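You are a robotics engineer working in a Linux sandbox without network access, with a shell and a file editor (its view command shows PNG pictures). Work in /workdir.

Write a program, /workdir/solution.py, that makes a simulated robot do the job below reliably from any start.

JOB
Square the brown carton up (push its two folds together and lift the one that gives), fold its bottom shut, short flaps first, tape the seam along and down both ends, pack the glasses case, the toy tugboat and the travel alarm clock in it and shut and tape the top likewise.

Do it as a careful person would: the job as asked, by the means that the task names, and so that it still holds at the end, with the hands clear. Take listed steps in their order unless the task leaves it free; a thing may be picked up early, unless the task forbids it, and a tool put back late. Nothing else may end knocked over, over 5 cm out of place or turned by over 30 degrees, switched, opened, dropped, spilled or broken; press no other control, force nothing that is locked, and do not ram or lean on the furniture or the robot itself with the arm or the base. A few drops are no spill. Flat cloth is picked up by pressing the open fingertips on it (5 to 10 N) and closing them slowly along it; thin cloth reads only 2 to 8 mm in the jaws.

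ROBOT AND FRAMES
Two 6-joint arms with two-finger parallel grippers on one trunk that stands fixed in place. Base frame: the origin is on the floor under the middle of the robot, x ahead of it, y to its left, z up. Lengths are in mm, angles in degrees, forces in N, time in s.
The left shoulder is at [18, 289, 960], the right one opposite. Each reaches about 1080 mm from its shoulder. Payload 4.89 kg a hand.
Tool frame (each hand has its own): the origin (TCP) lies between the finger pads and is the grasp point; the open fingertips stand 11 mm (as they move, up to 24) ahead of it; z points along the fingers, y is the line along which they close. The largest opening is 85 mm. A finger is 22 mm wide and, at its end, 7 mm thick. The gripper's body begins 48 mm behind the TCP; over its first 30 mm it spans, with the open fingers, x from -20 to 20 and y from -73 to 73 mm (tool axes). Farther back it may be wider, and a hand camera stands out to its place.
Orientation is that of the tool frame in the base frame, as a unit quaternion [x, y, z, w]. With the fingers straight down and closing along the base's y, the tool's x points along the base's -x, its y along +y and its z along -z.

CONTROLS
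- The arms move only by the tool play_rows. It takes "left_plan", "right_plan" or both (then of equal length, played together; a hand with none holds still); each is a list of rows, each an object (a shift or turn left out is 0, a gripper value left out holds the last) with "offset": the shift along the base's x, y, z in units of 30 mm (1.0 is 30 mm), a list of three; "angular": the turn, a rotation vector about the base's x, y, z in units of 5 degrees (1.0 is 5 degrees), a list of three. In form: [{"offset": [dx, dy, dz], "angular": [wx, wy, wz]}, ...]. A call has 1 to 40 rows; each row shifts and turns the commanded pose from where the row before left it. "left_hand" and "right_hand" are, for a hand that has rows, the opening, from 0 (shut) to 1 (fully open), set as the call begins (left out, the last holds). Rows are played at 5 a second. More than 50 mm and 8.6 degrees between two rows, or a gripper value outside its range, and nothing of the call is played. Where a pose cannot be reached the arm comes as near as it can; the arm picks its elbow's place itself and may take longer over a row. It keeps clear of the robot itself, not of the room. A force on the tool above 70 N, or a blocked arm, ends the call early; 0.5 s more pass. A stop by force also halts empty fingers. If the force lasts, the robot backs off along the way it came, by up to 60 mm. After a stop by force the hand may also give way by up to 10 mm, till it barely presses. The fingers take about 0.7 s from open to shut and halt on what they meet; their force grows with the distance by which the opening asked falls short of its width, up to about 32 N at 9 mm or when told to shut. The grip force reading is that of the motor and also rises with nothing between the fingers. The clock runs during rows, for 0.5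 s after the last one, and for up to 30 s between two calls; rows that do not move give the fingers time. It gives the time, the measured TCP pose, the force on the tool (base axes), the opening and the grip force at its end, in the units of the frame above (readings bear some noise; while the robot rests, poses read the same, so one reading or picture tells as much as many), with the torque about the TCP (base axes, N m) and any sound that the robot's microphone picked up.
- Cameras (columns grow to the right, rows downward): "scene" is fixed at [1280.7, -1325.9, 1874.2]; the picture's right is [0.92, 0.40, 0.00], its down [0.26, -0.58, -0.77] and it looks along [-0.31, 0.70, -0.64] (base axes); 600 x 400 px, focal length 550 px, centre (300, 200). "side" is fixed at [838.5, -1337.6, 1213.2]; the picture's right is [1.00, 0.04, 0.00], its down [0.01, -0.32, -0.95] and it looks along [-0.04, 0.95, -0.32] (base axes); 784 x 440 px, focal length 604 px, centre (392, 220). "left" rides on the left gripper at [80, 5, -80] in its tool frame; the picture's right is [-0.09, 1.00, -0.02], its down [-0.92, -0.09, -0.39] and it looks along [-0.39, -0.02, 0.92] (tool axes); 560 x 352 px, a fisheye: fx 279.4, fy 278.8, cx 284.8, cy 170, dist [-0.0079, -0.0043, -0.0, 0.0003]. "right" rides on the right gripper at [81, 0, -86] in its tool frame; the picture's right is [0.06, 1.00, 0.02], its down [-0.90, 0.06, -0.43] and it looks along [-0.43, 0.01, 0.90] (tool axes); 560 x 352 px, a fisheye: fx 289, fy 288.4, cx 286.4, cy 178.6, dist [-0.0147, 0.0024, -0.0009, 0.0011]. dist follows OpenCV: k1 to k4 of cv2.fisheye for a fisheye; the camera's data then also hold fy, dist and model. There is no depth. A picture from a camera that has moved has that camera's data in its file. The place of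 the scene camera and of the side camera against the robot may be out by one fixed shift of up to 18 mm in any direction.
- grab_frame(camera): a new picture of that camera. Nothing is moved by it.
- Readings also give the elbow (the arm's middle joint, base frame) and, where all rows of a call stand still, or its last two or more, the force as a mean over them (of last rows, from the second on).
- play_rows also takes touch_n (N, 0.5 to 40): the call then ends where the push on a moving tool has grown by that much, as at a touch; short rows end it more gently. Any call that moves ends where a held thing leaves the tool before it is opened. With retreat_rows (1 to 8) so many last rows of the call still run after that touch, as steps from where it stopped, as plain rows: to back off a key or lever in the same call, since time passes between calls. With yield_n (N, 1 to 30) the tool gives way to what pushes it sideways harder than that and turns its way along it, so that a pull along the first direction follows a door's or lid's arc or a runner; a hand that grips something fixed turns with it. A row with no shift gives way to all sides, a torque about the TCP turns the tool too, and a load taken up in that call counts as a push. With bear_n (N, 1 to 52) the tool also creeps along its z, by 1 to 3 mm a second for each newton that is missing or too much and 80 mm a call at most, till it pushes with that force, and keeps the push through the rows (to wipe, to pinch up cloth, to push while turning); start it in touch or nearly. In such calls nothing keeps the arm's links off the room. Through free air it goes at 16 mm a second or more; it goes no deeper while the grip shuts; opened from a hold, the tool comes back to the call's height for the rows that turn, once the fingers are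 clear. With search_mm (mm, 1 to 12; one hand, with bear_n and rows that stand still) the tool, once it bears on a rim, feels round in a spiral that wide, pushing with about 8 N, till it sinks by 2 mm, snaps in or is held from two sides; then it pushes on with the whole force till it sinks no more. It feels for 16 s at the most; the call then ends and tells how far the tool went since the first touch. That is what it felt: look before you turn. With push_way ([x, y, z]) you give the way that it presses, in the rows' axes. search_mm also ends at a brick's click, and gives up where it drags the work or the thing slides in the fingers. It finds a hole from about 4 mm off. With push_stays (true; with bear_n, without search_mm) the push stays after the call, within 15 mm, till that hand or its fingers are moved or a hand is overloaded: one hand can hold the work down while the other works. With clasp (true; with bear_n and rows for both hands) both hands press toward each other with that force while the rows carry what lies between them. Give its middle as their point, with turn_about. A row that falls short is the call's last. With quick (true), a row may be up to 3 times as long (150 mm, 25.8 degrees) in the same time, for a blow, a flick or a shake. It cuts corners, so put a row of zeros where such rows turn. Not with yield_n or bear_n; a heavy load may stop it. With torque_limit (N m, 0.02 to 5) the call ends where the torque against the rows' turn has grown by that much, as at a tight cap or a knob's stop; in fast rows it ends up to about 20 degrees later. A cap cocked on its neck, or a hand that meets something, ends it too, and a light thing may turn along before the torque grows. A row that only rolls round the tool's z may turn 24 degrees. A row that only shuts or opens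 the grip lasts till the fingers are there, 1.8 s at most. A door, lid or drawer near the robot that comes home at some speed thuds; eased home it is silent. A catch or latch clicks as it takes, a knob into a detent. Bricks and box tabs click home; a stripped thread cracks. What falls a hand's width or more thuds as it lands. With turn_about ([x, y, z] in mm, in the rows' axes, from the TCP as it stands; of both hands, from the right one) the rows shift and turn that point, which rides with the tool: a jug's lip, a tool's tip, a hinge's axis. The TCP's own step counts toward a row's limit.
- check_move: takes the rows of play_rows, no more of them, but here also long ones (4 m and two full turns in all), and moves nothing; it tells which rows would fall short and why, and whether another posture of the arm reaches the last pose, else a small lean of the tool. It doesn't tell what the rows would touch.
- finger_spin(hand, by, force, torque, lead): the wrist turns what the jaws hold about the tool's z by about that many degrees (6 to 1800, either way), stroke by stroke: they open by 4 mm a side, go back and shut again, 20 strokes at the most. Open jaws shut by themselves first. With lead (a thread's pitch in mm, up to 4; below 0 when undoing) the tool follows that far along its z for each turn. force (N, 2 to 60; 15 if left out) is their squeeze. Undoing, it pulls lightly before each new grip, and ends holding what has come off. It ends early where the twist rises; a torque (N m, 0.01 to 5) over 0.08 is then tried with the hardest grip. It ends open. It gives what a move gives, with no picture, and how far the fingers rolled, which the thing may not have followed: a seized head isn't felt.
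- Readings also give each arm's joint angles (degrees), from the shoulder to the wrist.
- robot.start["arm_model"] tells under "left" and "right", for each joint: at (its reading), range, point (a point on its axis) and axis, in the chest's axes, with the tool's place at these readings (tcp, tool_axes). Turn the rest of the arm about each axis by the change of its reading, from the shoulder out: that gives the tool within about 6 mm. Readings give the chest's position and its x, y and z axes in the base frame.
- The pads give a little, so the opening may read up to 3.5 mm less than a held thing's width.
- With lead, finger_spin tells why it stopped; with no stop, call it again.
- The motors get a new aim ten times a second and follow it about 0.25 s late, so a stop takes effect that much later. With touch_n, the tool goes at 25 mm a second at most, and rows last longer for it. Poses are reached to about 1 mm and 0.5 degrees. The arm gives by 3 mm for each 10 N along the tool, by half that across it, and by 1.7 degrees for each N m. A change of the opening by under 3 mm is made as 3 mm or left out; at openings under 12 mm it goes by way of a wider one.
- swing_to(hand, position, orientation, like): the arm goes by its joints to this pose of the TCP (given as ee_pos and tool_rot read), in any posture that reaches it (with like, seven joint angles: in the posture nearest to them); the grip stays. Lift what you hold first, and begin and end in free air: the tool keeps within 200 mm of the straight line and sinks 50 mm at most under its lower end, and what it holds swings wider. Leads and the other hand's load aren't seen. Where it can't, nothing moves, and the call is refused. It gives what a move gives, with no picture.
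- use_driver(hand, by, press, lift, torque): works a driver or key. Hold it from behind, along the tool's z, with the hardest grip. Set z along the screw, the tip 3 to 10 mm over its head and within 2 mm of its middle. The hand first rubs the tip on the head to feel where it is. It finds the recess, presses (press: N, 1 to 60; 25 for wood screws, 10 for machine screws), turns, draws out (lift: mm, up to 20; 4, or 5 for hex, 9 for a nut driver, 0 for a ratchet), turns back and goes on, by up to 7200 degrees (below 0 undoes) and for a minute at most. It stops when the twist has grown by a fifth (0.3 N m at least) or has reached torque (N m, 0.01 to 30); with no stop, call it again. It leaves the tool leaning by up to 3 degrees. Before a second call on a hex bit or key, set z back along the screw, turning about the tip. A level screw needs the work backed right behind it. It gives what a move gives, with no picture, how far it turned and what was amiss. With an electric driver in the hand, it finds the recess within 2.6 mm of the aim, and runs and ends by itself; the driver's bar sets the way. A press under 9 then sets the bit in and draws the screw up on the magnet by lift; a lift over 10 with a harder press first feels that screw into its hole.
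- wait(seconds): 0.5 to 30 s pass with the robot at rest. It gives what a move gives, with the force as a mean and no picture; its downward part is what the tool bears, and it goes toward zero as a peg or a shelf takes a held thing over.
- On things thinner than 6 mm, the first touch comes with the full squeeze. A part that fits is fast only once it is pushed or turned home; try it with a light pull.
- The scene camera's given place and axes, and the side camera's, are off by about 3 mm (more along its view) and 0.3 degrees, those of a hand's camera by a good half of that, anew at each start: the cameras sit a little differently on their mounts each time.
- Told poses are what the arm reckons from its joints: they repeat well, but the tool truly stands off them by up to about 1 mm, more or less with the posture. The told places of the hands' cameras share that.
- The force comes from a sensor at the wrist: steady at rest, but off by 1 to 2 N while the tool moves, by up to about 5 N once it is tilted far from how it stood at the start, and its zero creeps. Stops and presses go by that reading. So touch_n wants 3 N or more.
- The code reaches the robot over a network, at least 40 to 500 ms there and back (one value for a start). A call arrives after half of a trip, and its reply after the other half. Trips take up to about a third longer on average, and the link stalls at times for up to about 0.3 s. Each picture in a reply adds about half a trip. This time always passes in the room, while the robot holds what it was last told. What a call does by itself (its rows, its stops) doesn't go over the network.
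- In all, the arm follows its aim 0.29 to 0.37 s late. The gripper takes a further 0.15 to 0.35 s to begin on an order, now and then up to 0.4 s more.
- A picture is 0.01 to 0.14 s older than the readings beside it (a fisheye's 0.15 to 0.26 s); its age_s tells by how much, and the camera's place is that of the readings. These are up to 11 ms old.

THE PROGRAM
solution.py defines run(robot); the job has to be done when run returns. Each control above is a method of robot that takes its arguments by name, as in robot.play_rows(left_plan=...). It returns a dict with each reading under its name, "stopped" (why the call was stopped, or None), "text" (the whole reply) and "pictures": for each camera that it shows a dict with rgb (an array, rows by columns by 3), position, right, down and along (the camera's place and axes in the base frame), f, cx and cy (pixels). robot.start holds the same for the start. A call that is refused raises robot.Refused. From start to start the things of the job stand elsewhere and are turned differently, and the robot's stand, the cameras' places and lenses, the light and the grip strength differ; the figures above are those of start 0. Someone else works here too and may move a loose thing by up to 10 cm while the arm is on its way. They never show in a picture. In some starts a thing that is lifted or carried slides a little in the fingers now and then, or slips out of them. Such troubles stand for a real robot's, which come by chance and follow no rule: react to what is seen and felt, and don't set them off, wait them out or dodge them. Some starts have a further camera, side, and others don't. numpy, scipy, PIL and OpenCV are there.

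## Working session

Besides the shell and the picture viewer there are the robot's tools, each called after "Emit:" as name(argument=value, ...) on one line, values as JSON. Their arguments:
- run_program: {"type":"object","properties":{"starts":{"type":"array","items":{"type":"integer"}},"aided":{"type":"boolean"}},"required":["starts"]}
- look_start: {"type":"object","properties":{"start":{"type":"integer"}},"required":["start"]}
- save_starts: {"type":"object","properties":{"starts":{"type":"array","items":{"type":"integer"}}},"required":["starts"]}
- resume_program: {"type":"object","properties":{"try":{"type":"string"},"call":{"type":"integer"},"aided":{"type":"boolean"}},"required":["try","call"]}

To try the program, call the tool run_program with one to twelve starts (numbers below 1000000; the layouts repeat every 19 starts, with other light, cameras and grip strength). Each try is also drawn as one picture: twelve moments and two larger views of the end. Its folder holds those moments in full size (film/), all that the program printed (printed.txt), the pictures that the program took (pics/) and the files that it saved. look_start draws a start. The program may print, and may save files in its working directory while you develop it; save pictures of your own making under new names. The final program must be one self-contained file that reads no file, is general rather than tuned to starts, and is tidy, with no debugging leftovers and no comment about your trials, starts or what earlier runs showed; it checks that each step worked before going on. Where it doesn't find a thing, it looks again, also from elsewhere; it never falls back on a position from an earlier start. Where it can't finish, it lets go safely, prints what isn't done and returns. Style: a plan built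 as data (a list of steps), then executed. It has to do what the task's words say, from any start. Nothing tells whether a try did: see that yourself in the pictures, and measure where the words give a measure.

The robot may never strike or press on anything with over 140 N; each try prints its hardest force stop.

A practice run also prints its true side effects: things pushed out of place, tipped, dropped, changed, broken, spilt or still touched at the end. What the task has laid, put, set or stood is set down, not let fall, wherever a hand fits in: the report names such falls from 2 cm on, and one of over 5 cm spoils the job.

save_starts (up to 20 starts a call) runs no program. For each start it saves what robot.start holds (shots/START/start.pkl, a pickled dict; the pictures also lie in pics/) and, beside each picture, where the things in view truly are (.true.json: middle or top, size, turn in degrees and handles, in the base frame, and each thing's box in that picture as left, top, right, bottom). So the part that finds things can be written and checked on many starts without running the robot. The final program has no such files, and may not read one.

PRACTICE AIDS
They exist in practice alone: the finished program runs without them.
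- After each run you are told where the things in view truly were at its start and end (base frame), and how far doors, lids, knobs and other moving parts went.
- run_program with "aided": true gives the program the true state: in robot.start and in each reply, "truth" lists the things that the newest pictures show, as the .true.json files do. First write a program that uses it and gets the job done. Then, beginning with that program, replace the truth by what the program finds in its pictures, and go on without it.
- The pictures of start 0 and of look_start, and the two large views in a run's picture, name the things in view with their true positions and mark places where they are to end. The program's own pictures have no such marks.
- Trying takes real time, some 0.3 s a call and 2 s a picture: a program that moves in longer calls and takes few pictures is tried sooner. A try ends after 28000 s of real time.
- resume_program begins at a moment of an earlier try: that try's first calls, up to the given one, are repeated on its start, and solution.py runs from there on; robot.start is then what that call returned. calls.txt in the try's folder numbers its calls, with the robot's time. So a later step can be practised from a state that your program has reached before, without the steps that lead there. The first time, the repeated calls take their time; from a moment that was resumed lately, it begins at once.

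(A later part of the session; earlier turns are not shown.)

View /tmp/a.png

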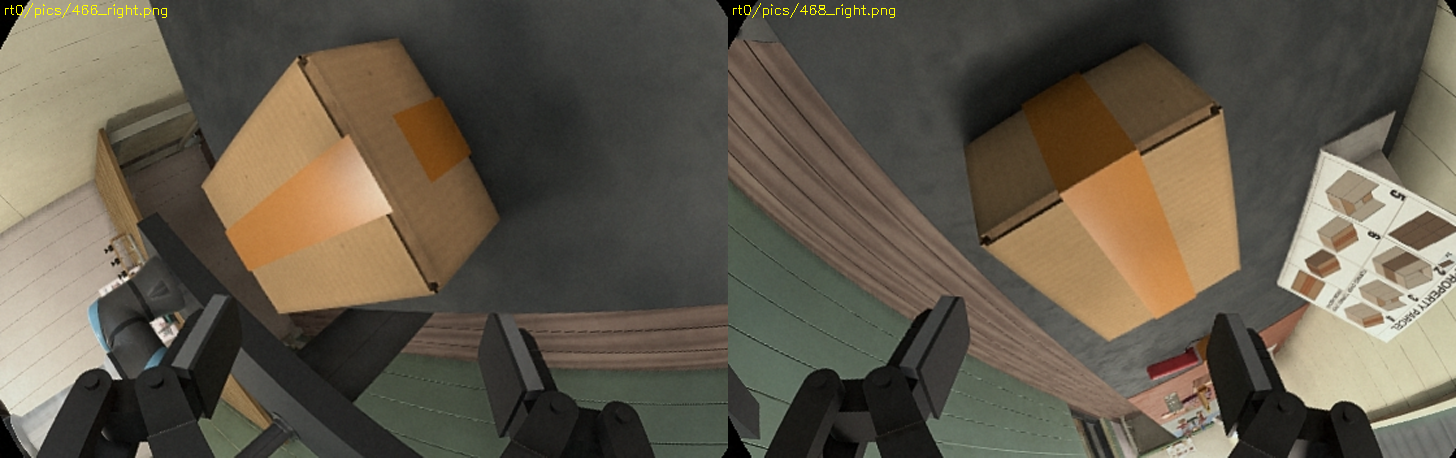

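```bash
cd /workdir && ls && wc -l src/* dev/*
```

```text
bak
cam.py
crop.py
data
dev
dry.py
gunpos.py
kine.sh
last.sh
mk.sh
mont.py
pics
pr.sh
res.py
runs
shots
solution.py
src
start0
tmp
   100 src/a_geometry.py
   154 src/b_arm.py
   123 src/c_motion.py
   201 src/d_vision.py
    51 src/e_things.py
   209 src/f_moves.py
   170 src/g_bench.py
   132 src/h_worker.py
   334 src/i_steps.py
    50 dev/col.py
    33 dev/col_stats.py
     9 dev/data.py
    38 dev/dbg.py
    18 dev/e1.py
    32 dev/e10.py
    16 dev/e11.py
    26 dev/e12.py
    21 dev/e13.py
    14 dev/e14.py
    10 dev/e15.py
    43 dev/e16.py
    15 dev/e17.py
    20 dev/e2.py
    25 dev/e3.py
    25 dev/e4.py
    40 dev/e5.py
     7 dev/e6.py
    14 dev/e7.py
    34 dev/e8.py
    16 dev/e9.py
    34 dev/fake.py
    25 dev/flap.py
    13 dev/g2.py
    17 dev/gun.py
    49 dev/kin.py
    46 dev/kine.py
    94 dev/lib0.py
    38 dev/off.py
     1 dev/r.py
     1 dev/r2.py
    35 dev/sq.py
     0 dev/st020.txt
    26 dev/top.py
    20 dev/turn.py
    37 dev/vis_test.py
     1 dev/x.py
  2417 total
```

```bash
cd /workdir && cat src/a_geometry.py src/b_arm.py src/c_motion.py
```

```text
"""Squares up a flat carton, tapes its bottom, packs three things into it and tapes its top.

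Lengths are in mm, angles in degrees, forces in N. Poses are 4 x 4 matrices in the robot's base frame.
"""
import collections
import itertools
import math
import re

import cv2
import numpy as np
from scipy.optimize import minimize
from scipy.spatial.transform import Rotation


class Trouble(Exception):
    """A step could not be done, or its check failed."""


# ---------------------------------------------------------------- poses

X, Y, Z = np.eye(3)
HANDS = ('left', 'right')
OTHER = {'left': 'right', 'right': 'left'}


def sin(degrees):
    return np.sin(np.radians(degrees))


def cos(degrees):
    return np.cos(np.radians(degrees))


def unit(vector):
    return np.asarray(vector, float) / np.linalg.norm(vector)


def frame(origin=(0, 0, 0), axes=np.eye(3)):
    pose = np.eye(4)
    pose[:3, :3], pose[:3, 3] = axes, origin
    return pose


def turn(axis, degrees):
    return frame(axes=Rotation.from_rotvec(unit(axis) * math.radians(degrees)).as_matrix())


def placed(x, y, z, yaw):
    return frame((x, y, z)) @ turn(Z, yaw)


def moved(pose, by):
    return frame(by) @ pose


def inv(pose):
    return np.linalg.inv(pose)


def apply(pose, points):
    return np.asarray(points, float) @ pose[:3, :3].T + pose[:3, 3]


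def spread(poses, points):
    """The points as each of many poses places them."""
    return poses[..., None, :3, 3] + points @ np.swapaxes(poses[..., :3, :3], -1, -2)


def yaw_of(pose):
    return math.degrees(math.atan2(pose[1, 0], pose[0, 0]))


def wrap(degrees, period=360):
    return (degrees + period / 2) % period - period / 2


def distance(a, b):
    """How far two poses are apart, as a length and an angle."""
    return np.linalg.norm(a[:3, 3] - b[:3, 3]), math.degrees(Rotation.from_matrix(a[:3, :3].T @ b[:3, :3]).magnitude())


def between(a, b, count):
    """count poses on the straight way from a to b, b included."""
    spin = Rotation.from_matrix(b[:3, :3] @ a[:3, :3].T).as_rotvec()
    return [frame(a[:3, 3] + (b - a)[:3, 3] * t, Rotation.from_rotvec(spin * t).as_matrix() @ a[:3, :3])
            for t in np.arange(1, count + 1) / count]


def tool_at(point, back, camera, contact=(0, 0, 0)):
    """Tool pose with its point `contact` at `point`, the wrist toward `back` and the camera toward `camera`."""
    z = -unit(back)
    x = unit(camera - z * (camera @ z))
    return frame(point, np.column_stack([x, np.cross(z, x), z])) @ frame(-np.asarray(contact, float))


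def leaning(toward, degrees):
    return Z * cos(degrees) + toward * sin(degrees)


# ---------------------------------------------------------------- arm model

MIRROR = {'left': -1, 'right': 1}
LIMITS = np.array([[-120, 120], [-80, 108], [5, 161], [-62, 269], [12, 166], [-171, 171]], float)
UPPER_ARM, FOREARM, OFFSET, LINK, HAND = 425.0, 392.2, 134.0, 100.0, 242.0
STROKE = 85.0
BODY = [(frame((30, 0, 772)), np.array([140, 550, 25])), (frame((-80, 0, 1300)), np.array([30, 30, 600]))]
ROOT, MIDDLE, FAR_END, RIDING = slice(0, 11), slice(11, 24), slice(25, None), slice(35, None)
MOVING, LINKS = slice(8, None), slice(8, 35)
OWN_MARGIN = 22.0
NOTHING = np.zeros((0, 4))


def shoulder(hand):
    return np.array([60.0, -420.0 * MIRROR[hand], 960.0])


def skeleton(hand, q):
    """Lateral axis, elbow, two wrist centres and tool pose for joint angles q (..., 6)."""
    m = MIRROR[hand]
    q1, q2, q3, q4, q5, q6 = np.moveaxis(np.asarray(q, float)[..., None], -2, 0)
    ahead = cos(q1) * X + sin(m * q1) * Y
    lateral = m * np.cross(Z, ahead)
    elbow = shoulder(hand) + UPPER_ARM * (sin(q2) * ahead + cos(q2) * Z)
    wrist = elbow + FOREARM * (sin(q2 + q3) * ahead + cos(q2 + q3) * Z)
    pitch = q2 + q3 - q4
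    link = cos(pitch) * ahead - sin(pitch) * Z
    z = lateral * cos(q5) - (sin(pitch) * ahead + cos(pitch) * Z) * sin(q5)
    x = -link * cos(q6) - np.cross(z, link) * sin(m * q6)
    hub = wrist + OFFSET * lateral + LINK * link
    pose = np.zeros(z.shape[:-1] + (4, 4))
    pose[..., :3, :], pose[..., 3, 3] = np.stack([x, np.cross(z, x), z, hub + HAND * z], -1), 1
    return lateral, elbow, wrist, hub, pose


def joints_for(hand, poses):
    """Joint angles (elbow up) for tool poses; NaN where a pose is too far."""
    poses, m = np.asarray(poses), MIRROR[hand]
    x, z = poses[..., :3, 0], poses[..., :3, 2]
    d = poses[..., :3, 3] - HAND * z - shoulder(hand)
    with np.errstate(invalid='ignore'):
        r = np.sqrt(d[..., 0] ** 2 + d[..., 1] ** 2 - OFFSET ** 2)
        heading = np.arctan2(d[..., 1], d[..., 0]) - np.arctan2(m * OFFSET, r)
        ahead = np.stack([np.cos(heading), np.sin(heading), 0 * heading], -1)
        q5 = np.arccos(np.clip(m * (np.cross(Z, ahead) * z).sum(-1), -1, 1))
        pitch = np.arctan2(-(z * ahead).sum(-1), -z[..., 2])
        link = np.cos(pitch)[..., None] * ahead - np.sin(pitch)[..., None] * Z
        r, h = r - LINK * np.cos(pitch), d[..., 2] + LINK * np.sin(pitch)
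        q3 = np.arccos((r ** 2 + h ** 2 - UPPER_ARM ** 2 - FOREARM ** 2) / (2 * UPPER_ARM * FOREARM))
        q2 = np.arctan2(r, h) - np.arctan2(FOREARM * np.sin(q3), UPPER_ARM + FOREARM * np.cos(q3))
        q6 = m * np.arctan2((np.cross(x, link) * z).sum(-1), -(link * x).sum(-1))
        q = np.degrees(np.stack([m * heading, q2, q3, q2 + q3 - pitch, q5, q6], -1))
        q[..., 3] = (q[..., 3] + 76) % 360 - 76
    return q


def joint_room(q):
    """Degrees left to the nearest joint limit; negative where a pose can't be reached."""
    return np.nan_to_num(np.minimum(q - LIMITS[:, 0], LIMITS[:, 1] - q), nan=-99).min(-1)


def fingertip(opening):
    """How far the fingertips stand ahead of the TCP."""
    return float(np.interp(opening, [0, 29, 51, 68, 85], [24.5, 24, 21, 17, 11]))


def hand_balls(opening):
    """Spheres (x, y, z, radius) over the gripper and its camera, in the tool frame."""
    half, tip, knuckle = opening / 2, fingertip(opening), 44 + opening * 0.15
    finger = [(half + 3, tip - 10, 11), (half + 6, tip - 28, 14), (half + 12, tip - 46, 19),
              (knuckle, -55, 21), (knuckle - 4, -80, 21)]
    return np.array([(0, 0, -72, 28), (0, 0, -105, 40), (0, 0, -140, 41), (-36, 0, -102, 28), (82, 0, -98, 32),
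                     (55, 0, -118, 22)] + [(0, side * y, z, r) for y, z, r in finger for side in (-1, 1)], float)


def arm_balls(hand, q, riding):
    """Centres (..., n, 3) and radii of spheres along an arm and on what rides with its tool."""
    n, elbow, wrist, hub, pose = skeleton(hand, q)
    top, z, bend = shoulder(hand) + 0 * n, pose[..., :3, 2], wrist + OFFSET * n
    links = [(top - 110 * Z, top + 10 * Z, 3, 66), (top + 80 * n, top + 150 * n, 2, 66),
             (top + 138 * n, elbow + 138 * n, 8, 54), (elbow + 20 * n, elbow + 150 * n, 3, 64),
             (elbow + 7 * n, wrist + 7 * n, 9, 44), (wrist - 15 * n, bend, 4, 46),
             (bend - 0.15 * (hub - bend), hub, 3, 46), (hub - 20 * z, hub + 70 * z, 3, 45)]
    centres = np.stack([a + (b - a) * t for a, b, count, _ in links for t in np.linspace(0, 1, count)], -2)
    radii = [radius for _, _, count, radius in links for _ in range(count)]
    return np.concatenate([centres, spread(pose, riding[:, :3])], -2), np.concatenate([radii, riding[:, 3]])


def part(balls, which):
    return balls[0][..., which, :], balls[1][which]


def box_gap(balls, box):
    (centres, radii), (pose, half) = balls, box
    d = np.abs((centres - pose[:3, 3]) @ pose[:3, :3]) - half
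    return (np.linalg.norm(np.maximum(d, 0), axis=-1) + np.minimum(d.max(-1), 0) - radii).min(-1)


def ball_gap(one, two):
    a, b = one[0], two[0]
    square = (a * a).sum(-1)[..., :, None] + (b * b).sum(-1)[..., None, :] - 2 * a @ np.swapaxes(b, -1, -2)
    return (np.sqrt(np.maximum(square, 0)) - one[1][:, None] - two[1]).min((-1, -2))


def own_gap(balls):
    """Room between an arm's far end and the rest of the robot, less the margin its controller keeps."""
    end = part(balls, FAR_END)
    gaps = [ball_gap(end, part(balls, ROOT)), ball_gap(part(balls, RIDING), part(balls, MIDDLE))]
    return np.min(gaps + [box_gap(end, box) for box in BODY], 0) - OWN_MARGIN


def mutual_gap(one, two):
    """Room between the two arms; their links keep a margin that their hands need not."""
    return ball_gap(*[(centres, radii + OWN_MARGIN / 2 * (np.arange(len(radii)) < LINKS.stop)) for centres, radii in (one, two)])


def find_route(start, goal, is_free):
    """A short chain of joint postures from start to goal whose links are free (two random trees)."""
    def is_open(a, b):
        return is_free(np.linspace(a, b, int(np.abs((b - a) * weight).max() / 1.5) + 2))

    def climb(tree, k):
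        return [tree[k][0]] + (climb(tree, tree[k][1]) if k else [])

    weight = np.array([1, 1, 0.7, 0.4, 0.35, 0.25])
    random = np.random.default_rng(0)
    low = np.maximum(np.minimum(start, goal) - 45, LIMITS[:, 0])
    high = np.minimum(np.maximum(start, goal) + 45, LIMITS[:, 1])
    trees, chain = [[(start, 0)], [(goal, 0)]], [start, goal] if is_open(start, goal) else None
    for attempt in range(0 if chain else 2500):
        target, tips = random.uniform(low, high), []
        for tree in trees if attempt % 2 else trees[::-1]:
            k = int(np.argmin(np.linalg.norm((np.array([q for q, _ in tree]) - target) * weight, axis=1)))
            way = target - tree[k][0]
            if not tips:
                target = tree[k][0] + way * min(1, random.uniform(3, 20) / np.linalg.norm(way * weight))
            if is_open(tree[k][0], target):
                tree.append((target, k))
                tips.append(target)
            else:
                break
        if len(tips) == 2:
            chain = climb(trees[0], len(trees[0]) - 1)[::-1] + climb(trees[1], len(trees[1]) - 1)[1:]
            break
    if chain is None:
        return None
    for _ in range(60 if len(chain) > 2 else 0):
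        i, j = sorted(random.choice(len(chain) - 1, 2, replace=False))
        a, b = (chain[k] + (chain[k + 1] - chain[k]) * random.random() for k in (i, j))
        if is_open(a, b):
            chain[i + 1:j + 1] = [a, b]
    return chain


# ---------------------------------------------------------------- moving the arms

class Arms:
    """Drives both arms, and keeps them clear of each other, the table and the boxes in `things`."""

    def __init__(self, robot):
        self.robot = robot
        self.reply = robot.wait(seconds=0.5)
        self.aim = {hand: self.pose(hand) for hand in HANDS}
        self.load = {hand: NOTHING for hand in HANDS}
        self.table = None
        self.things = {}
        self.sounds = []

    def pose(self, hand):
        return frame(self.reply[hand + '_ee_pos'], Rotation.from_quat(self.reply[hand + '_tool_rot']).as_matrix())

    def joints(self, hand):
        return np.delete(np.array(self.reply[hand + '_joint angles'], float), 2)

    def opening(self, hand):
        return self.reply[hand + '_opening']

    def force(self, hand):
        return np.array(self.reply.get(hand + '_mean force') or self.reply[hand + '_contact_force'], float)

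    def forces(self):
        return {hand: self.force(hand) for hand in HANDS}

    def balls(self, hand, q=None, opening=None):
        riding = np.vstack([hand_balls(self.opening(hand) if opening is None else opening), self.load[hand]])
        return arm_balls(hand, self.joints(hand) if q is None else q, riding)

    def room_gap(self, balls, skip=()):
        moving = part(balls, MOVING)
        gaps = [box_gap(moving, box) for name, box in self.things.items() if name not in skip]
        return np.min(gaps + [(moving[0][..., 2] - moving[1]).min(-1) - self.table], 0)

    def gap(self, hand, q, skip=(), opening=None):
        balls = self.balls(hand, q, opening)
        return np.min([own_gap(balls), mutual_gap(balls, self.balls(OTHER[hand])), self.room_gap(balls, skip)], 0)

    def wait(self, seconds):
        self.reply = self.robot.wait(seconds=seconds)

    def play(self, ways, step=40, rest=2, grips=None, **options):
        """Moves hands together through their lists of poses. Returns whether a touch ended the move."""
        ways = {hand: way if isinstance(way, list) else [way] for hand, way in ways.items()}
        rows = {hand: [self.aim[hand]] for hand in ways}
        for goals in zip(*ways.values()):
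            spans = [distance(rows[hand][-1], goal) for hand, goal in zip(ways, goals)]
            count = max(max(1, math.ceil(length / step), math.ceil(angle / min(8, step / 2))) for length, angle in spans)
            for hand, goal in zip(ways, goals):
                rows[hand] += between(rows[hand][-1], goal, count)
        rows = {hand: poses[1:] + poses[-1:] * rest for hand, poses in rows.items()}
        while all(rows.values()):
            plans = {hand + '_plan': as_rows(self.aim[hand], poses[:40]) for hand, poses in rows.items()}
            openings = {hand + '_hand': width / STROKE for hand, width in (grips or {}).items()}
            self.reply = self.robot.play_rows(**plans, **openings, **options)
            self.sounds += re.findall('heard: (.*)', self.reply['text'])
            stop, short = self.reply['stopped'] or '', re.search('.*out of reach.*', self.reply['text'])
            for hand, poses in rows.items():
                self.aim[hand] = self.pose(hand) if stop or short else poses[:40][-1]
            if short:
                raise Trouble(short.group())
            if 'held thing left' in stop and not any(len(self.load[hand]) for hand in ways):
                done = int(re.search(r'row (\d+)', stop).group(1)) - 1
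                rows = {hand: between(self.aim[hand], poses[done], 3) + poses[done + 1:] for hand, poses in rows.items()}
            elif 'as much as was asked' in stop:
                return True
            elif stop:
                raise Trouble(stop)
            else:
                rows = {hand: poses[40:] for hand, poses in rows.items()}
        return False

    def shift(self, ways, **options):
        return self.play({hand: moved(self.aim[hand], by) for hand, by in ways.items()}, **options)

    def press(self, ways, force, stiffness, zero):
        """Edges hands along their ways until they push with about that force more than `zero`."""
        gone = step = 0
        for _ in range(24):
            missing = force - np.mean([(zero[hand] - self.force(hand)) @ way for hand, way in ways.items()])
            if abs(missing) < 0.4 + 0.08 * force:
                return
            stiffness *= 1.6 if missing * step < 0 else 1
            step = np.clip(missing / stiffness, -7, 7)
            gone += step
            if abs(gone) > 32:
                break
            self.shift({hand: step * way for hand, way in ways.items()}, step=3.5, rest=3)
        raise Trouble('the %s hand does not feel what it should press on' % ' and the '.join(ways))

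    def grip(self, hand, width):
        self.play({hand: self.aim[hand]}, rest=6, grips={hand: width})

    def travel(self, hand, goal, opening=None, skip=(), margin=25):
        """Takes one hand through free air to a pose; the other arm stays where it is."""
        start, end = self.joints(hand), joints_for(hand, goal)
        if joint_room(end) < 0:
            raise Trouble('the %s hand cannot reach %s' % (hand, goal[:3, 3].round()))
        widest = max(self.opening(hand), opening or 0)
        ends = self.gap(hand, np.array([start, end]), skip, widest)
        if ends[1] < 0:
            raise Trouble('there is no room for the %s arm at %s' % (hand, goal[:3, 3].round()))

        def is_free(q):
            away = np.abs(q[:, None] - [start, end]).max(-1)
            return np.all(self.gap(hand, q, skip, widest) > np.minimum((ends - 2 + 0.6 * away).min(-1), margin))

        chain = find_route(start, end, is_free)
        if chain is None:
            raise Trouble('the %s arm finds no way to %s' % (hand, goal[:3, 3].round()))
        postures = [q for a, b in zip(chain, chain[1:]) for q in np.linspace(a, b, int(np.abs(b - a).max() / 4) + 2)[1:]]
        way = list(skeleton(hand, np.array(postures))[-1][:-1]) + [goal]
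        self.play({hand: way}, step=45, grips=None if opening is None else {hand: opening})


def as_rows(start, poses):
    return [{'offset': ((b - a)[:3, 3] / 30).tolist(),
             'angular': (Rotation.from_matrix(b[:3, :3] @ a[:3, :3].T).as_rotvec(degrees=True) / 5).tolist()}
            for a, b in zip([start] + poses, poses)]
```

```bash
cd /workdir && cat src/e_things.py src/f_moves.py
```

```text
# ---------------------------------------------------------------- the things, each in a frame that lies on the table

Shape = collections.namedtuple('Shape', 'tint bodies bounds balls', defaults=[NOTHING])
CARTON, GUN, CASE, BOAT, CLOCK, LEAFLET = 'carton', 'tape gun', 'glasses case', 'toy tugboat', 'alarm clock', 'leaflet'
GOODS = (CASE, BOAT, CLOCK)
HALF_LENGTH, HALF_WIDTH, HALF_HEIGHT, FLAP = 113.75, 78.5, 50.0, 74.0
ROLLER = np.array([141.5, -50.5, 29])


def card(*bodies):
    points = np.vstack(bodies)
    return Shape('brown', [points], np.column_stack([points.min(0), points.max(0)]))


def lying(near, far):
    return card(block((-HALF_LENGTH, HALF_LENGTH), (-near, far), (0, 2 * HALF_WIDTH)))


def standing(middle, flaps):
    """The carton with its middle at that height and its upper long flaps folded by that angle."""
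    ends, rim, gap = (-HALF_LENGTH, HALF_LENGTH), middle + HALF_HEIGHT, HALF_WIDTH - FLAP * sin(flaps)
    return card(block(ends, (-HALF_WIDTH, HALF_WIDTH), (0, rim)), block(ends, (-gap, gap), [rim + FLAP * cos(flaps)]))


FLAT = card(block((-185, 185), (-123, 123), (2, 9)))._replace(balls=block(np.linspace(-185, 185, 13), np.linspace(-123, 123, 9), [5], [0]))
LABEL = block((25, 125), (-30, 30), [8])
SHAPES = {
    LEAFLET: Shape('light', [np.array([(x, y, z) for x in (-210, 210) for y, z in ((-96, 0), (40, 265))], float)],
                   ((-210, 210), (-96, 96), (0, 265))),
    GUN: Shape('red', [block((-153, -26), (-26, -6), (13, 46)), prism(circle(38, 10, 37), 54, 55)],
               ((-154, 154), (-63, 63), (0, 58)),
               np.array([(x, y, 29, 34) for x, y in circle(38, 10, 23)[::3] + [(95, -20), (130, -40)]]
                        + [(x, -16, 29, 22) for x in (-50, -90, -132)])),
    CARTON: FLAT,
    CASE: Shape('blue', [prism([(x * a, y * b) for a, b in ((70, 18), (62, 26)) for x in (-1, 1) for y in (-1, 1)], 4, 28)],
                ((-70, 70), (-26, 26), (0, 32)), np.array([(x, 0, 16, 31) for x in (-44, 0, 44)], float)),
    BOAT: Shape('red', [prism([(x, side * y) for x, y in ((-46, 14), (-36, 21), (15, 21), (46, 0)) for side in (-1, 1)], 6, 22)],
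                ((-46, 46), (-21, 21), (0, 44)), np.array([(x, 0, 20, 29) for x in (-20, 20)], float)),
    CLOCK: Shape('yellow', [block((-14, 14), (-27, 27), (3, 49))],
                 ((-15, 15), (-28, 28), (0, 54)), np.array([(0, 0, 27, 34)], float))}
TAPE_ROLL = prism(circle(38, 10, 55) + circle(141, -50, 14), 0, 56)


def box_around(pose, bounds):
    return pose @ frame(np.mean(bounds, 1)), np.ptp(bounds, axis=1) / 2


def grip_width(name):
    return 22 if name == GUN else 2 * SHAPES[name].bounds[1][1]


# ---------------------------------------------------------------- manoeuvres: lists of moves in a thing's frame

Move = collections.namedtuple('Move', 'kind ways options')
BERTHS = {CASE: (-15, -26, -18), BOAT: (-15, 26, 18), CLOCK: (84, 0, 0)}


def move(kind, *moments, **options):
    """A move through moments, each of which gives poses by hand. `kind` names the method of Worker that makes it."""
    return Move(kind, {hand: [moment[hand] for moment in moments] for hand in (moments[0] if moments else ())}, options)


def within(place, moves):
    return [each._replace(ways={hand: [place @ pose for pose in way] for hand, way in each.ways.items()}) for each in moves]


def together(one, two):
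    return [a._replace(ways={**a.ways, **b.ways}) for a, b in zip(one, two)]


def grip_on(name, along, lean, camera):
    """A grip across a thing's y axis; the hand leans toward the thing's +x, and the camera is on that (+1) side or not."""
    point = {GUN: (along, -16, 32), CLOCK: (along, 0, 38)}.get(name, (along, 0, 31))
    return tool_at(point, leaning(X, lean), camera * X)


def load_of(name, grip):
    balls = SHAPES[name].balls
    return np.column_stack([apply(inv(grip), balls[:, :3]), balls[:, 3]])


def picking(name, hand, grip):
    return [move('fly', {hand: moved(grip, 75 * Z)}, opening=grip_width(name) + 22),
            move('verify', name=name, hands=[hand]),
            move('creep', {hand: grip}),
            move('verify', name=name, hands=[hand]),
            move('take', hand=hand, width=grip_width(name), load=load_of(name, grip)),
            move('glide', {hand: moved(grip, 75 * Z)})]


def putting(name, hand, grip):
    return [move('hold', hand=hand, width=grip_width(name), load=load_of(name, grip)),
            move('fly', {hand: moved(grip, 75 * Z)}),
            move('land', {hand: grip}),
            move('release', hand=hand, opening=grip_width(name) + 22),
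            move('glide', {hand: moved(grip, 75 * Z)})]


def dragging(name, hand, touch, opening, force, places):
    """Fingertips press on a thing's top and take it along over the table, through poses given in its own frame."""
    return [move('fly', {hand: moved(touch @ frame(-30 * Z), 35 * Z)}, opening=opening),
            move('verify', name=name, hands=[hand]),
            move('feel', {hand: moved(touch, 5 * Z)}, {hand: moved(touch, -force / 2.5 * Z)}, force=force, stiffness=3),
            move('glide', *[{hand: place @ moved(touch, -force / 2.5 * Z)} for place in places], step=8),
            move('glide', {hand: places[-1] @ moved(touch, 60 * Z)})]


def squaring(lifter):
    """Pushes the flat carton's folds together, raises the one at +x and bends the walls well past square."""
    def hold(push, lean=0):
        return tool_at((push - 185, 0, 1 + 22 * sin(lean)), leaning(-X, lean), -X, (-11, 0, 21))

    def lift(angle, push=0):
        lean, up = np.interp(angle, [40, 90], [0, -15]), np.interp(angle, [10, 50], [7.7, 20])
        radius, up = (150 - up, 0) if angle > 90 - lean else (150, up)
        point = (35 + radius * cos(angle) + 3.5 * sin(angle) - push, 0,
                 3.5 + radius * sin(angle) - 3.5 * cos(angle) * min(1, angle / 40))
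        return tool_at(point, leaning(X, lean), X, (-11, 0, 21 - up))

    def both(angle, push, z=0):
        return {holder: moved(hold(push, np.interp(angle, [20, 80], [0, 35])), z * Z),
                lifter: moved(lift(angle, push * (angle <= 20)), z * Z)}

    holder = OTHER[lifter]
    rise = [(3, 8), (4, 8), (6, 8), (8, 7.2), (10, 5.6), (13, 4), (16, 2.8), (20, 1.6)] + [(a, 2) for a in range(25, 111, 5)]
    return [move('fly', both(2, -14, 60), opening=51),
            move('verify', name=CARTON, hands=HANDS),
            move('glide', both(2, -14), step=10),
            move('feel', both(2, 2), both(2, 8), force=40, stiffness=6.6),
            move('glide', *[both(*each) for each in rise]),
            move('glide', {holder: moved(hold(-30, 35), 3 * Z)}, {holder: moved(hold(-60, 30), 100 * Z)},
                 {holder: moved(hold(-60, 10), 170 * Z)}),
            move('glide', *[{lifter: lift(angle)} for angle in range(115, 141, 5)]),
            move('dwell', seconds=4),
            move('glide', *[{lifter: lift(angle)} for angle in range(125, 64, -10)], {lifter: moved(lift(65), (45, 0, 60))})]


def turning(hand, before, after, degrees, lean, bias, goal=np.eye(4)):
    """One hand's share in clasping the carton by its ends and rolling it over, its middle from height `before` to `after`."""
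    def clasp(place, height, share, gap):
        pose = tool_at(out * (HALF_LENGTH + gap), leaning(out, lean), camera * Z, (11 * camera, 0, 21))
        return {hand: place @ frame(height * Z) @ turn(X, bias + (share - 0.5) * degrees) @ pose}

    start, aloft = np.eye(4), 168 if degrees else before + 20
    out, camera = MIRROR[hand] * X, 1 if lean > 42 else -1
    return [move('fly', clasp(start, before + 30, 0, 50), opening=51),
            move('verify', name=CARTON, hands=HANDS),
            move('glide', clasp(start, before, 0, 40)),
            move('feel', clasp(start, before, 0, 1), clasp(start, before, 0, -4), force=12, stiffness=3.5, step=7),
            move('glide', clasp(start, aloft, 0, -4),
                 *[clasp(place, aloft, (k + 1) / 15, -4) for k, place in enumerate(between(start, goal, 15))]),
            move('glide', clasp(goal, after + 1, 1, -4), step=10),
            move('glide', clasp(goal, after + 1, 1, 15), step=5),
            move('glide', clasp(goal, after + 30, 1, 35))]


def folding_short(middle):
    """Bends both short flaps far in, so that they stay nearly shut."""
    def on_flaps(angle, off=0, up=0):
        poses = {}
        for hand, side in MIRROR.items():
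            out = side * X
            point = out * 112 + Z * (middle + 44 + up) + leaning(-out, angle) * 55 + leaning(out, 90 - angle) * (2 + off)
            poses[hand] = tool_at(point, leaning(out, 20), out, (np.interp(angle, [40, 100], [-11, 11]), 0, 24.5))
        return poses

    return [move('fly', on_flaps(0, 25, 60), opening=0),
            move('verify', name=CARTON, hands=HANDS),
            move('glide', on_flaps(0, 25), *[on_flaps(angle) for angle in np.linspace(0, 124, 14)], step=12),
            move('dwell', seconds=5, bearing=HANDS),
            move('glide', on_flaps(100), on_flaps(80), on_flaps(60), on_flaps(30, 0, 90))]


def folding_long(middle, first, side):
    """One hand keeps the short flaps down while the first folds a long flap by its edge; then it folds the other one."""
    def on_edge(out, angle, up=0):
        point = out * 76.75 + Z * (middle + 48 + 1.75 * sin(angle) + up) + leaning(-out, angle) * np.interp(angle, [15, 35], [72, 76])
        return tool_at(point, leaning(out, np.interp(angle, [30, 75], [15, 26])), out, (np.interp(angle, [20, 75], [0, -5]), 0, 21))

    def fold(hand, out):
        return [move('fly', {hand: on_edge(out, 0, 40)}, opening=51),
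                move('glide', {hand: on_edge(out, 0, 10)}),
                move('glide', *[{hand: on_edge(out, angle)} for angle in range(0, 76, 5)], step=4),
                move('dwell', seconds=5, bearing=[hand]),
                move('glide', *[{hand: on_edge(out, angle, up)} for angle, up in ((60, 3), (45, 3), (30, 3), (20, 70))])]

    second, out = OTHER[first], side * Y
    weight = tool_at(Z * (middle + 45.75) - 50 * out, leaning(-out, 8.5), -out, (0, 0, 11))
    return [move('fly', {second: moved(weight, 115 * Z)}, opening=STROKE),
            move('glide', {second: weight}, step=12),
            *fold(first, out),
            move('glide', {first: moved(on_edge(out, 0, 130), 60 * out)}),
            move('glide', {second: moved(weight, 115 * Z)}),
            *fold(second, -out)]


def taping(middle, grip, along, lean, twist):
    """The left hand keeps the flaps down while the gun rolls up one end, along the seam and down the other end."""
    def gun(x, z, pitch):
        nose = X * cos(pitch) - Z * sin(pitch)
        return {'right': frame((x, 0, z), np.column_stack([nose, np.cross(Y, nose), Y])) @ frame(-ROLLER) @ grip}

    def astride(z):
        return {'left': tool_at((70, 0, z), leaning(X, 24), X, (11, 0, 11))}

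    def beside(z):
        camera = 1 if lean < 40 else -1
        return {'left': placed(along, -56, z, twist - 90) @ tool_at(0 * Z, leaning(X, lean), camera * X, (11 * camera, 0, 17))}

    return within(placed(0, 0, middle + HALF_HEIGHT, 180), [
        move('hold', hand='right', width=grip_width(GUN), load=load_of(GUN, grip)),
        move('fly', astride(95), opening=STROKE),
        move('verify', name=CARTON, hands=['left']),
        move('feel', astride(40), astride(0), astride(-2), force=16, stiffness=3),
        move('fly', gun(-185, -30, 70)),
        move('glide', gun(-140, -58, 70)),
        move('feel', gun(-126, -58, 70), gun(-115, -58, 70), force=6, stiffness=0.7),
        move('glide', gun(-117, -30, 75), gun(-120, -4, 85), gun(-126, 4, 88), gun(-122, 12, 90), gun(-114, 15, 95),
             gun(-104, 16, 100), step=5),
        move('feel', gun(-104, 13, 100), gun(-104, 9, 100), force=7, stiffness=2.3),
        move('glide', gun(-25, 9, 100), step=7),
        move('hear', sound='rip'),
        move('glide', astride(50)),
        move('fly', beside(50), opening=68),
        move('feel', beside(4), beside(-3), force=14, stiffness=3),
        move('glide', gun(104, 9, 125), step=7),
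        move('glide', gun(116, 14, 130), gun(126, 10, 135), gun(131, 1, 140), gun(131, -9, 141), step=5),
        move('feel', gun(128, -9, 141), gun(120, -9, 141), force=6, stiffness=1.2),
        move('glide', gun(120, -58, 141), step=5),
        move('glide', gun(120, -58, 124), step=5),
        move('hear', sound='snap'),
        move('glide', gun(150, -50, 124), gun(175, 10, 120)),
        move('glide', beside(60))])


def packing(name, hand, grip):
    """Lowers a thing to its place on the carton's floor; the hand is tilted so that it fits between the flaps."""
    x, y, tilt = BERTHS[name]
    height = 8 + grip[2, 3] * cos(tilt) + grip_width(name) / 2 * abs(sin(tilt))
    pose = frame((x, y, height)) @ turn(X, tilt) @ turn(Z, 180 * (grip[0, 0] > 0)) @ frame(axes=grip[:3, :3])
    return [move('hold', hand=hand, width=grip_width(name), load=load_of(name, grip)),
            move('fly', {hand: moved(pose, 205 * Z)}),
            move('verify', name=CARTON, hands=[hand]),
            move('land', {hand: pose}),
            move('release', hand=hand, opening=grip_width(name) + 8),
            move('glide', {hand: pose @ frame(-25 * Z)}, {hand: moved(pose, 205 * Z)}, step=12)]


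# The variants among which the roomiest is chosen.
GRIPS = {GUN: [grip_on(GUN, -65, lean, 1) for lean in (-45, -36, -54)],
         CASE: [grip_on(CASE, 0, -10 * camera, camera) for camera in (1, -1)],
         BOAT: [grip_on(BOAT, 0, -10 * camera, camera) for camera in (1, -1)],
         CLOCK: [grip_on(CLOCK, 0, 25 * camera, camera) for camera in (1, -1)]}
CARRYING = {name: [grip_on(name, -60 * (name == GUN), lean, camera) for lean in (0, -25, 25, -50)[:3 + (name == GUN)]
                   for camera in (1, -1)] for name in GRIPS}
CLASPS = list(itertools.product((55, 45, 65, 28, 36), (0, 15, -15, 30)))
WEIGHTS = [(0, 30, 20), (0, 50, 20), (50, 55, 0)]
FOLDS = list(itertools.product(HANDS, (1, -1)))
```

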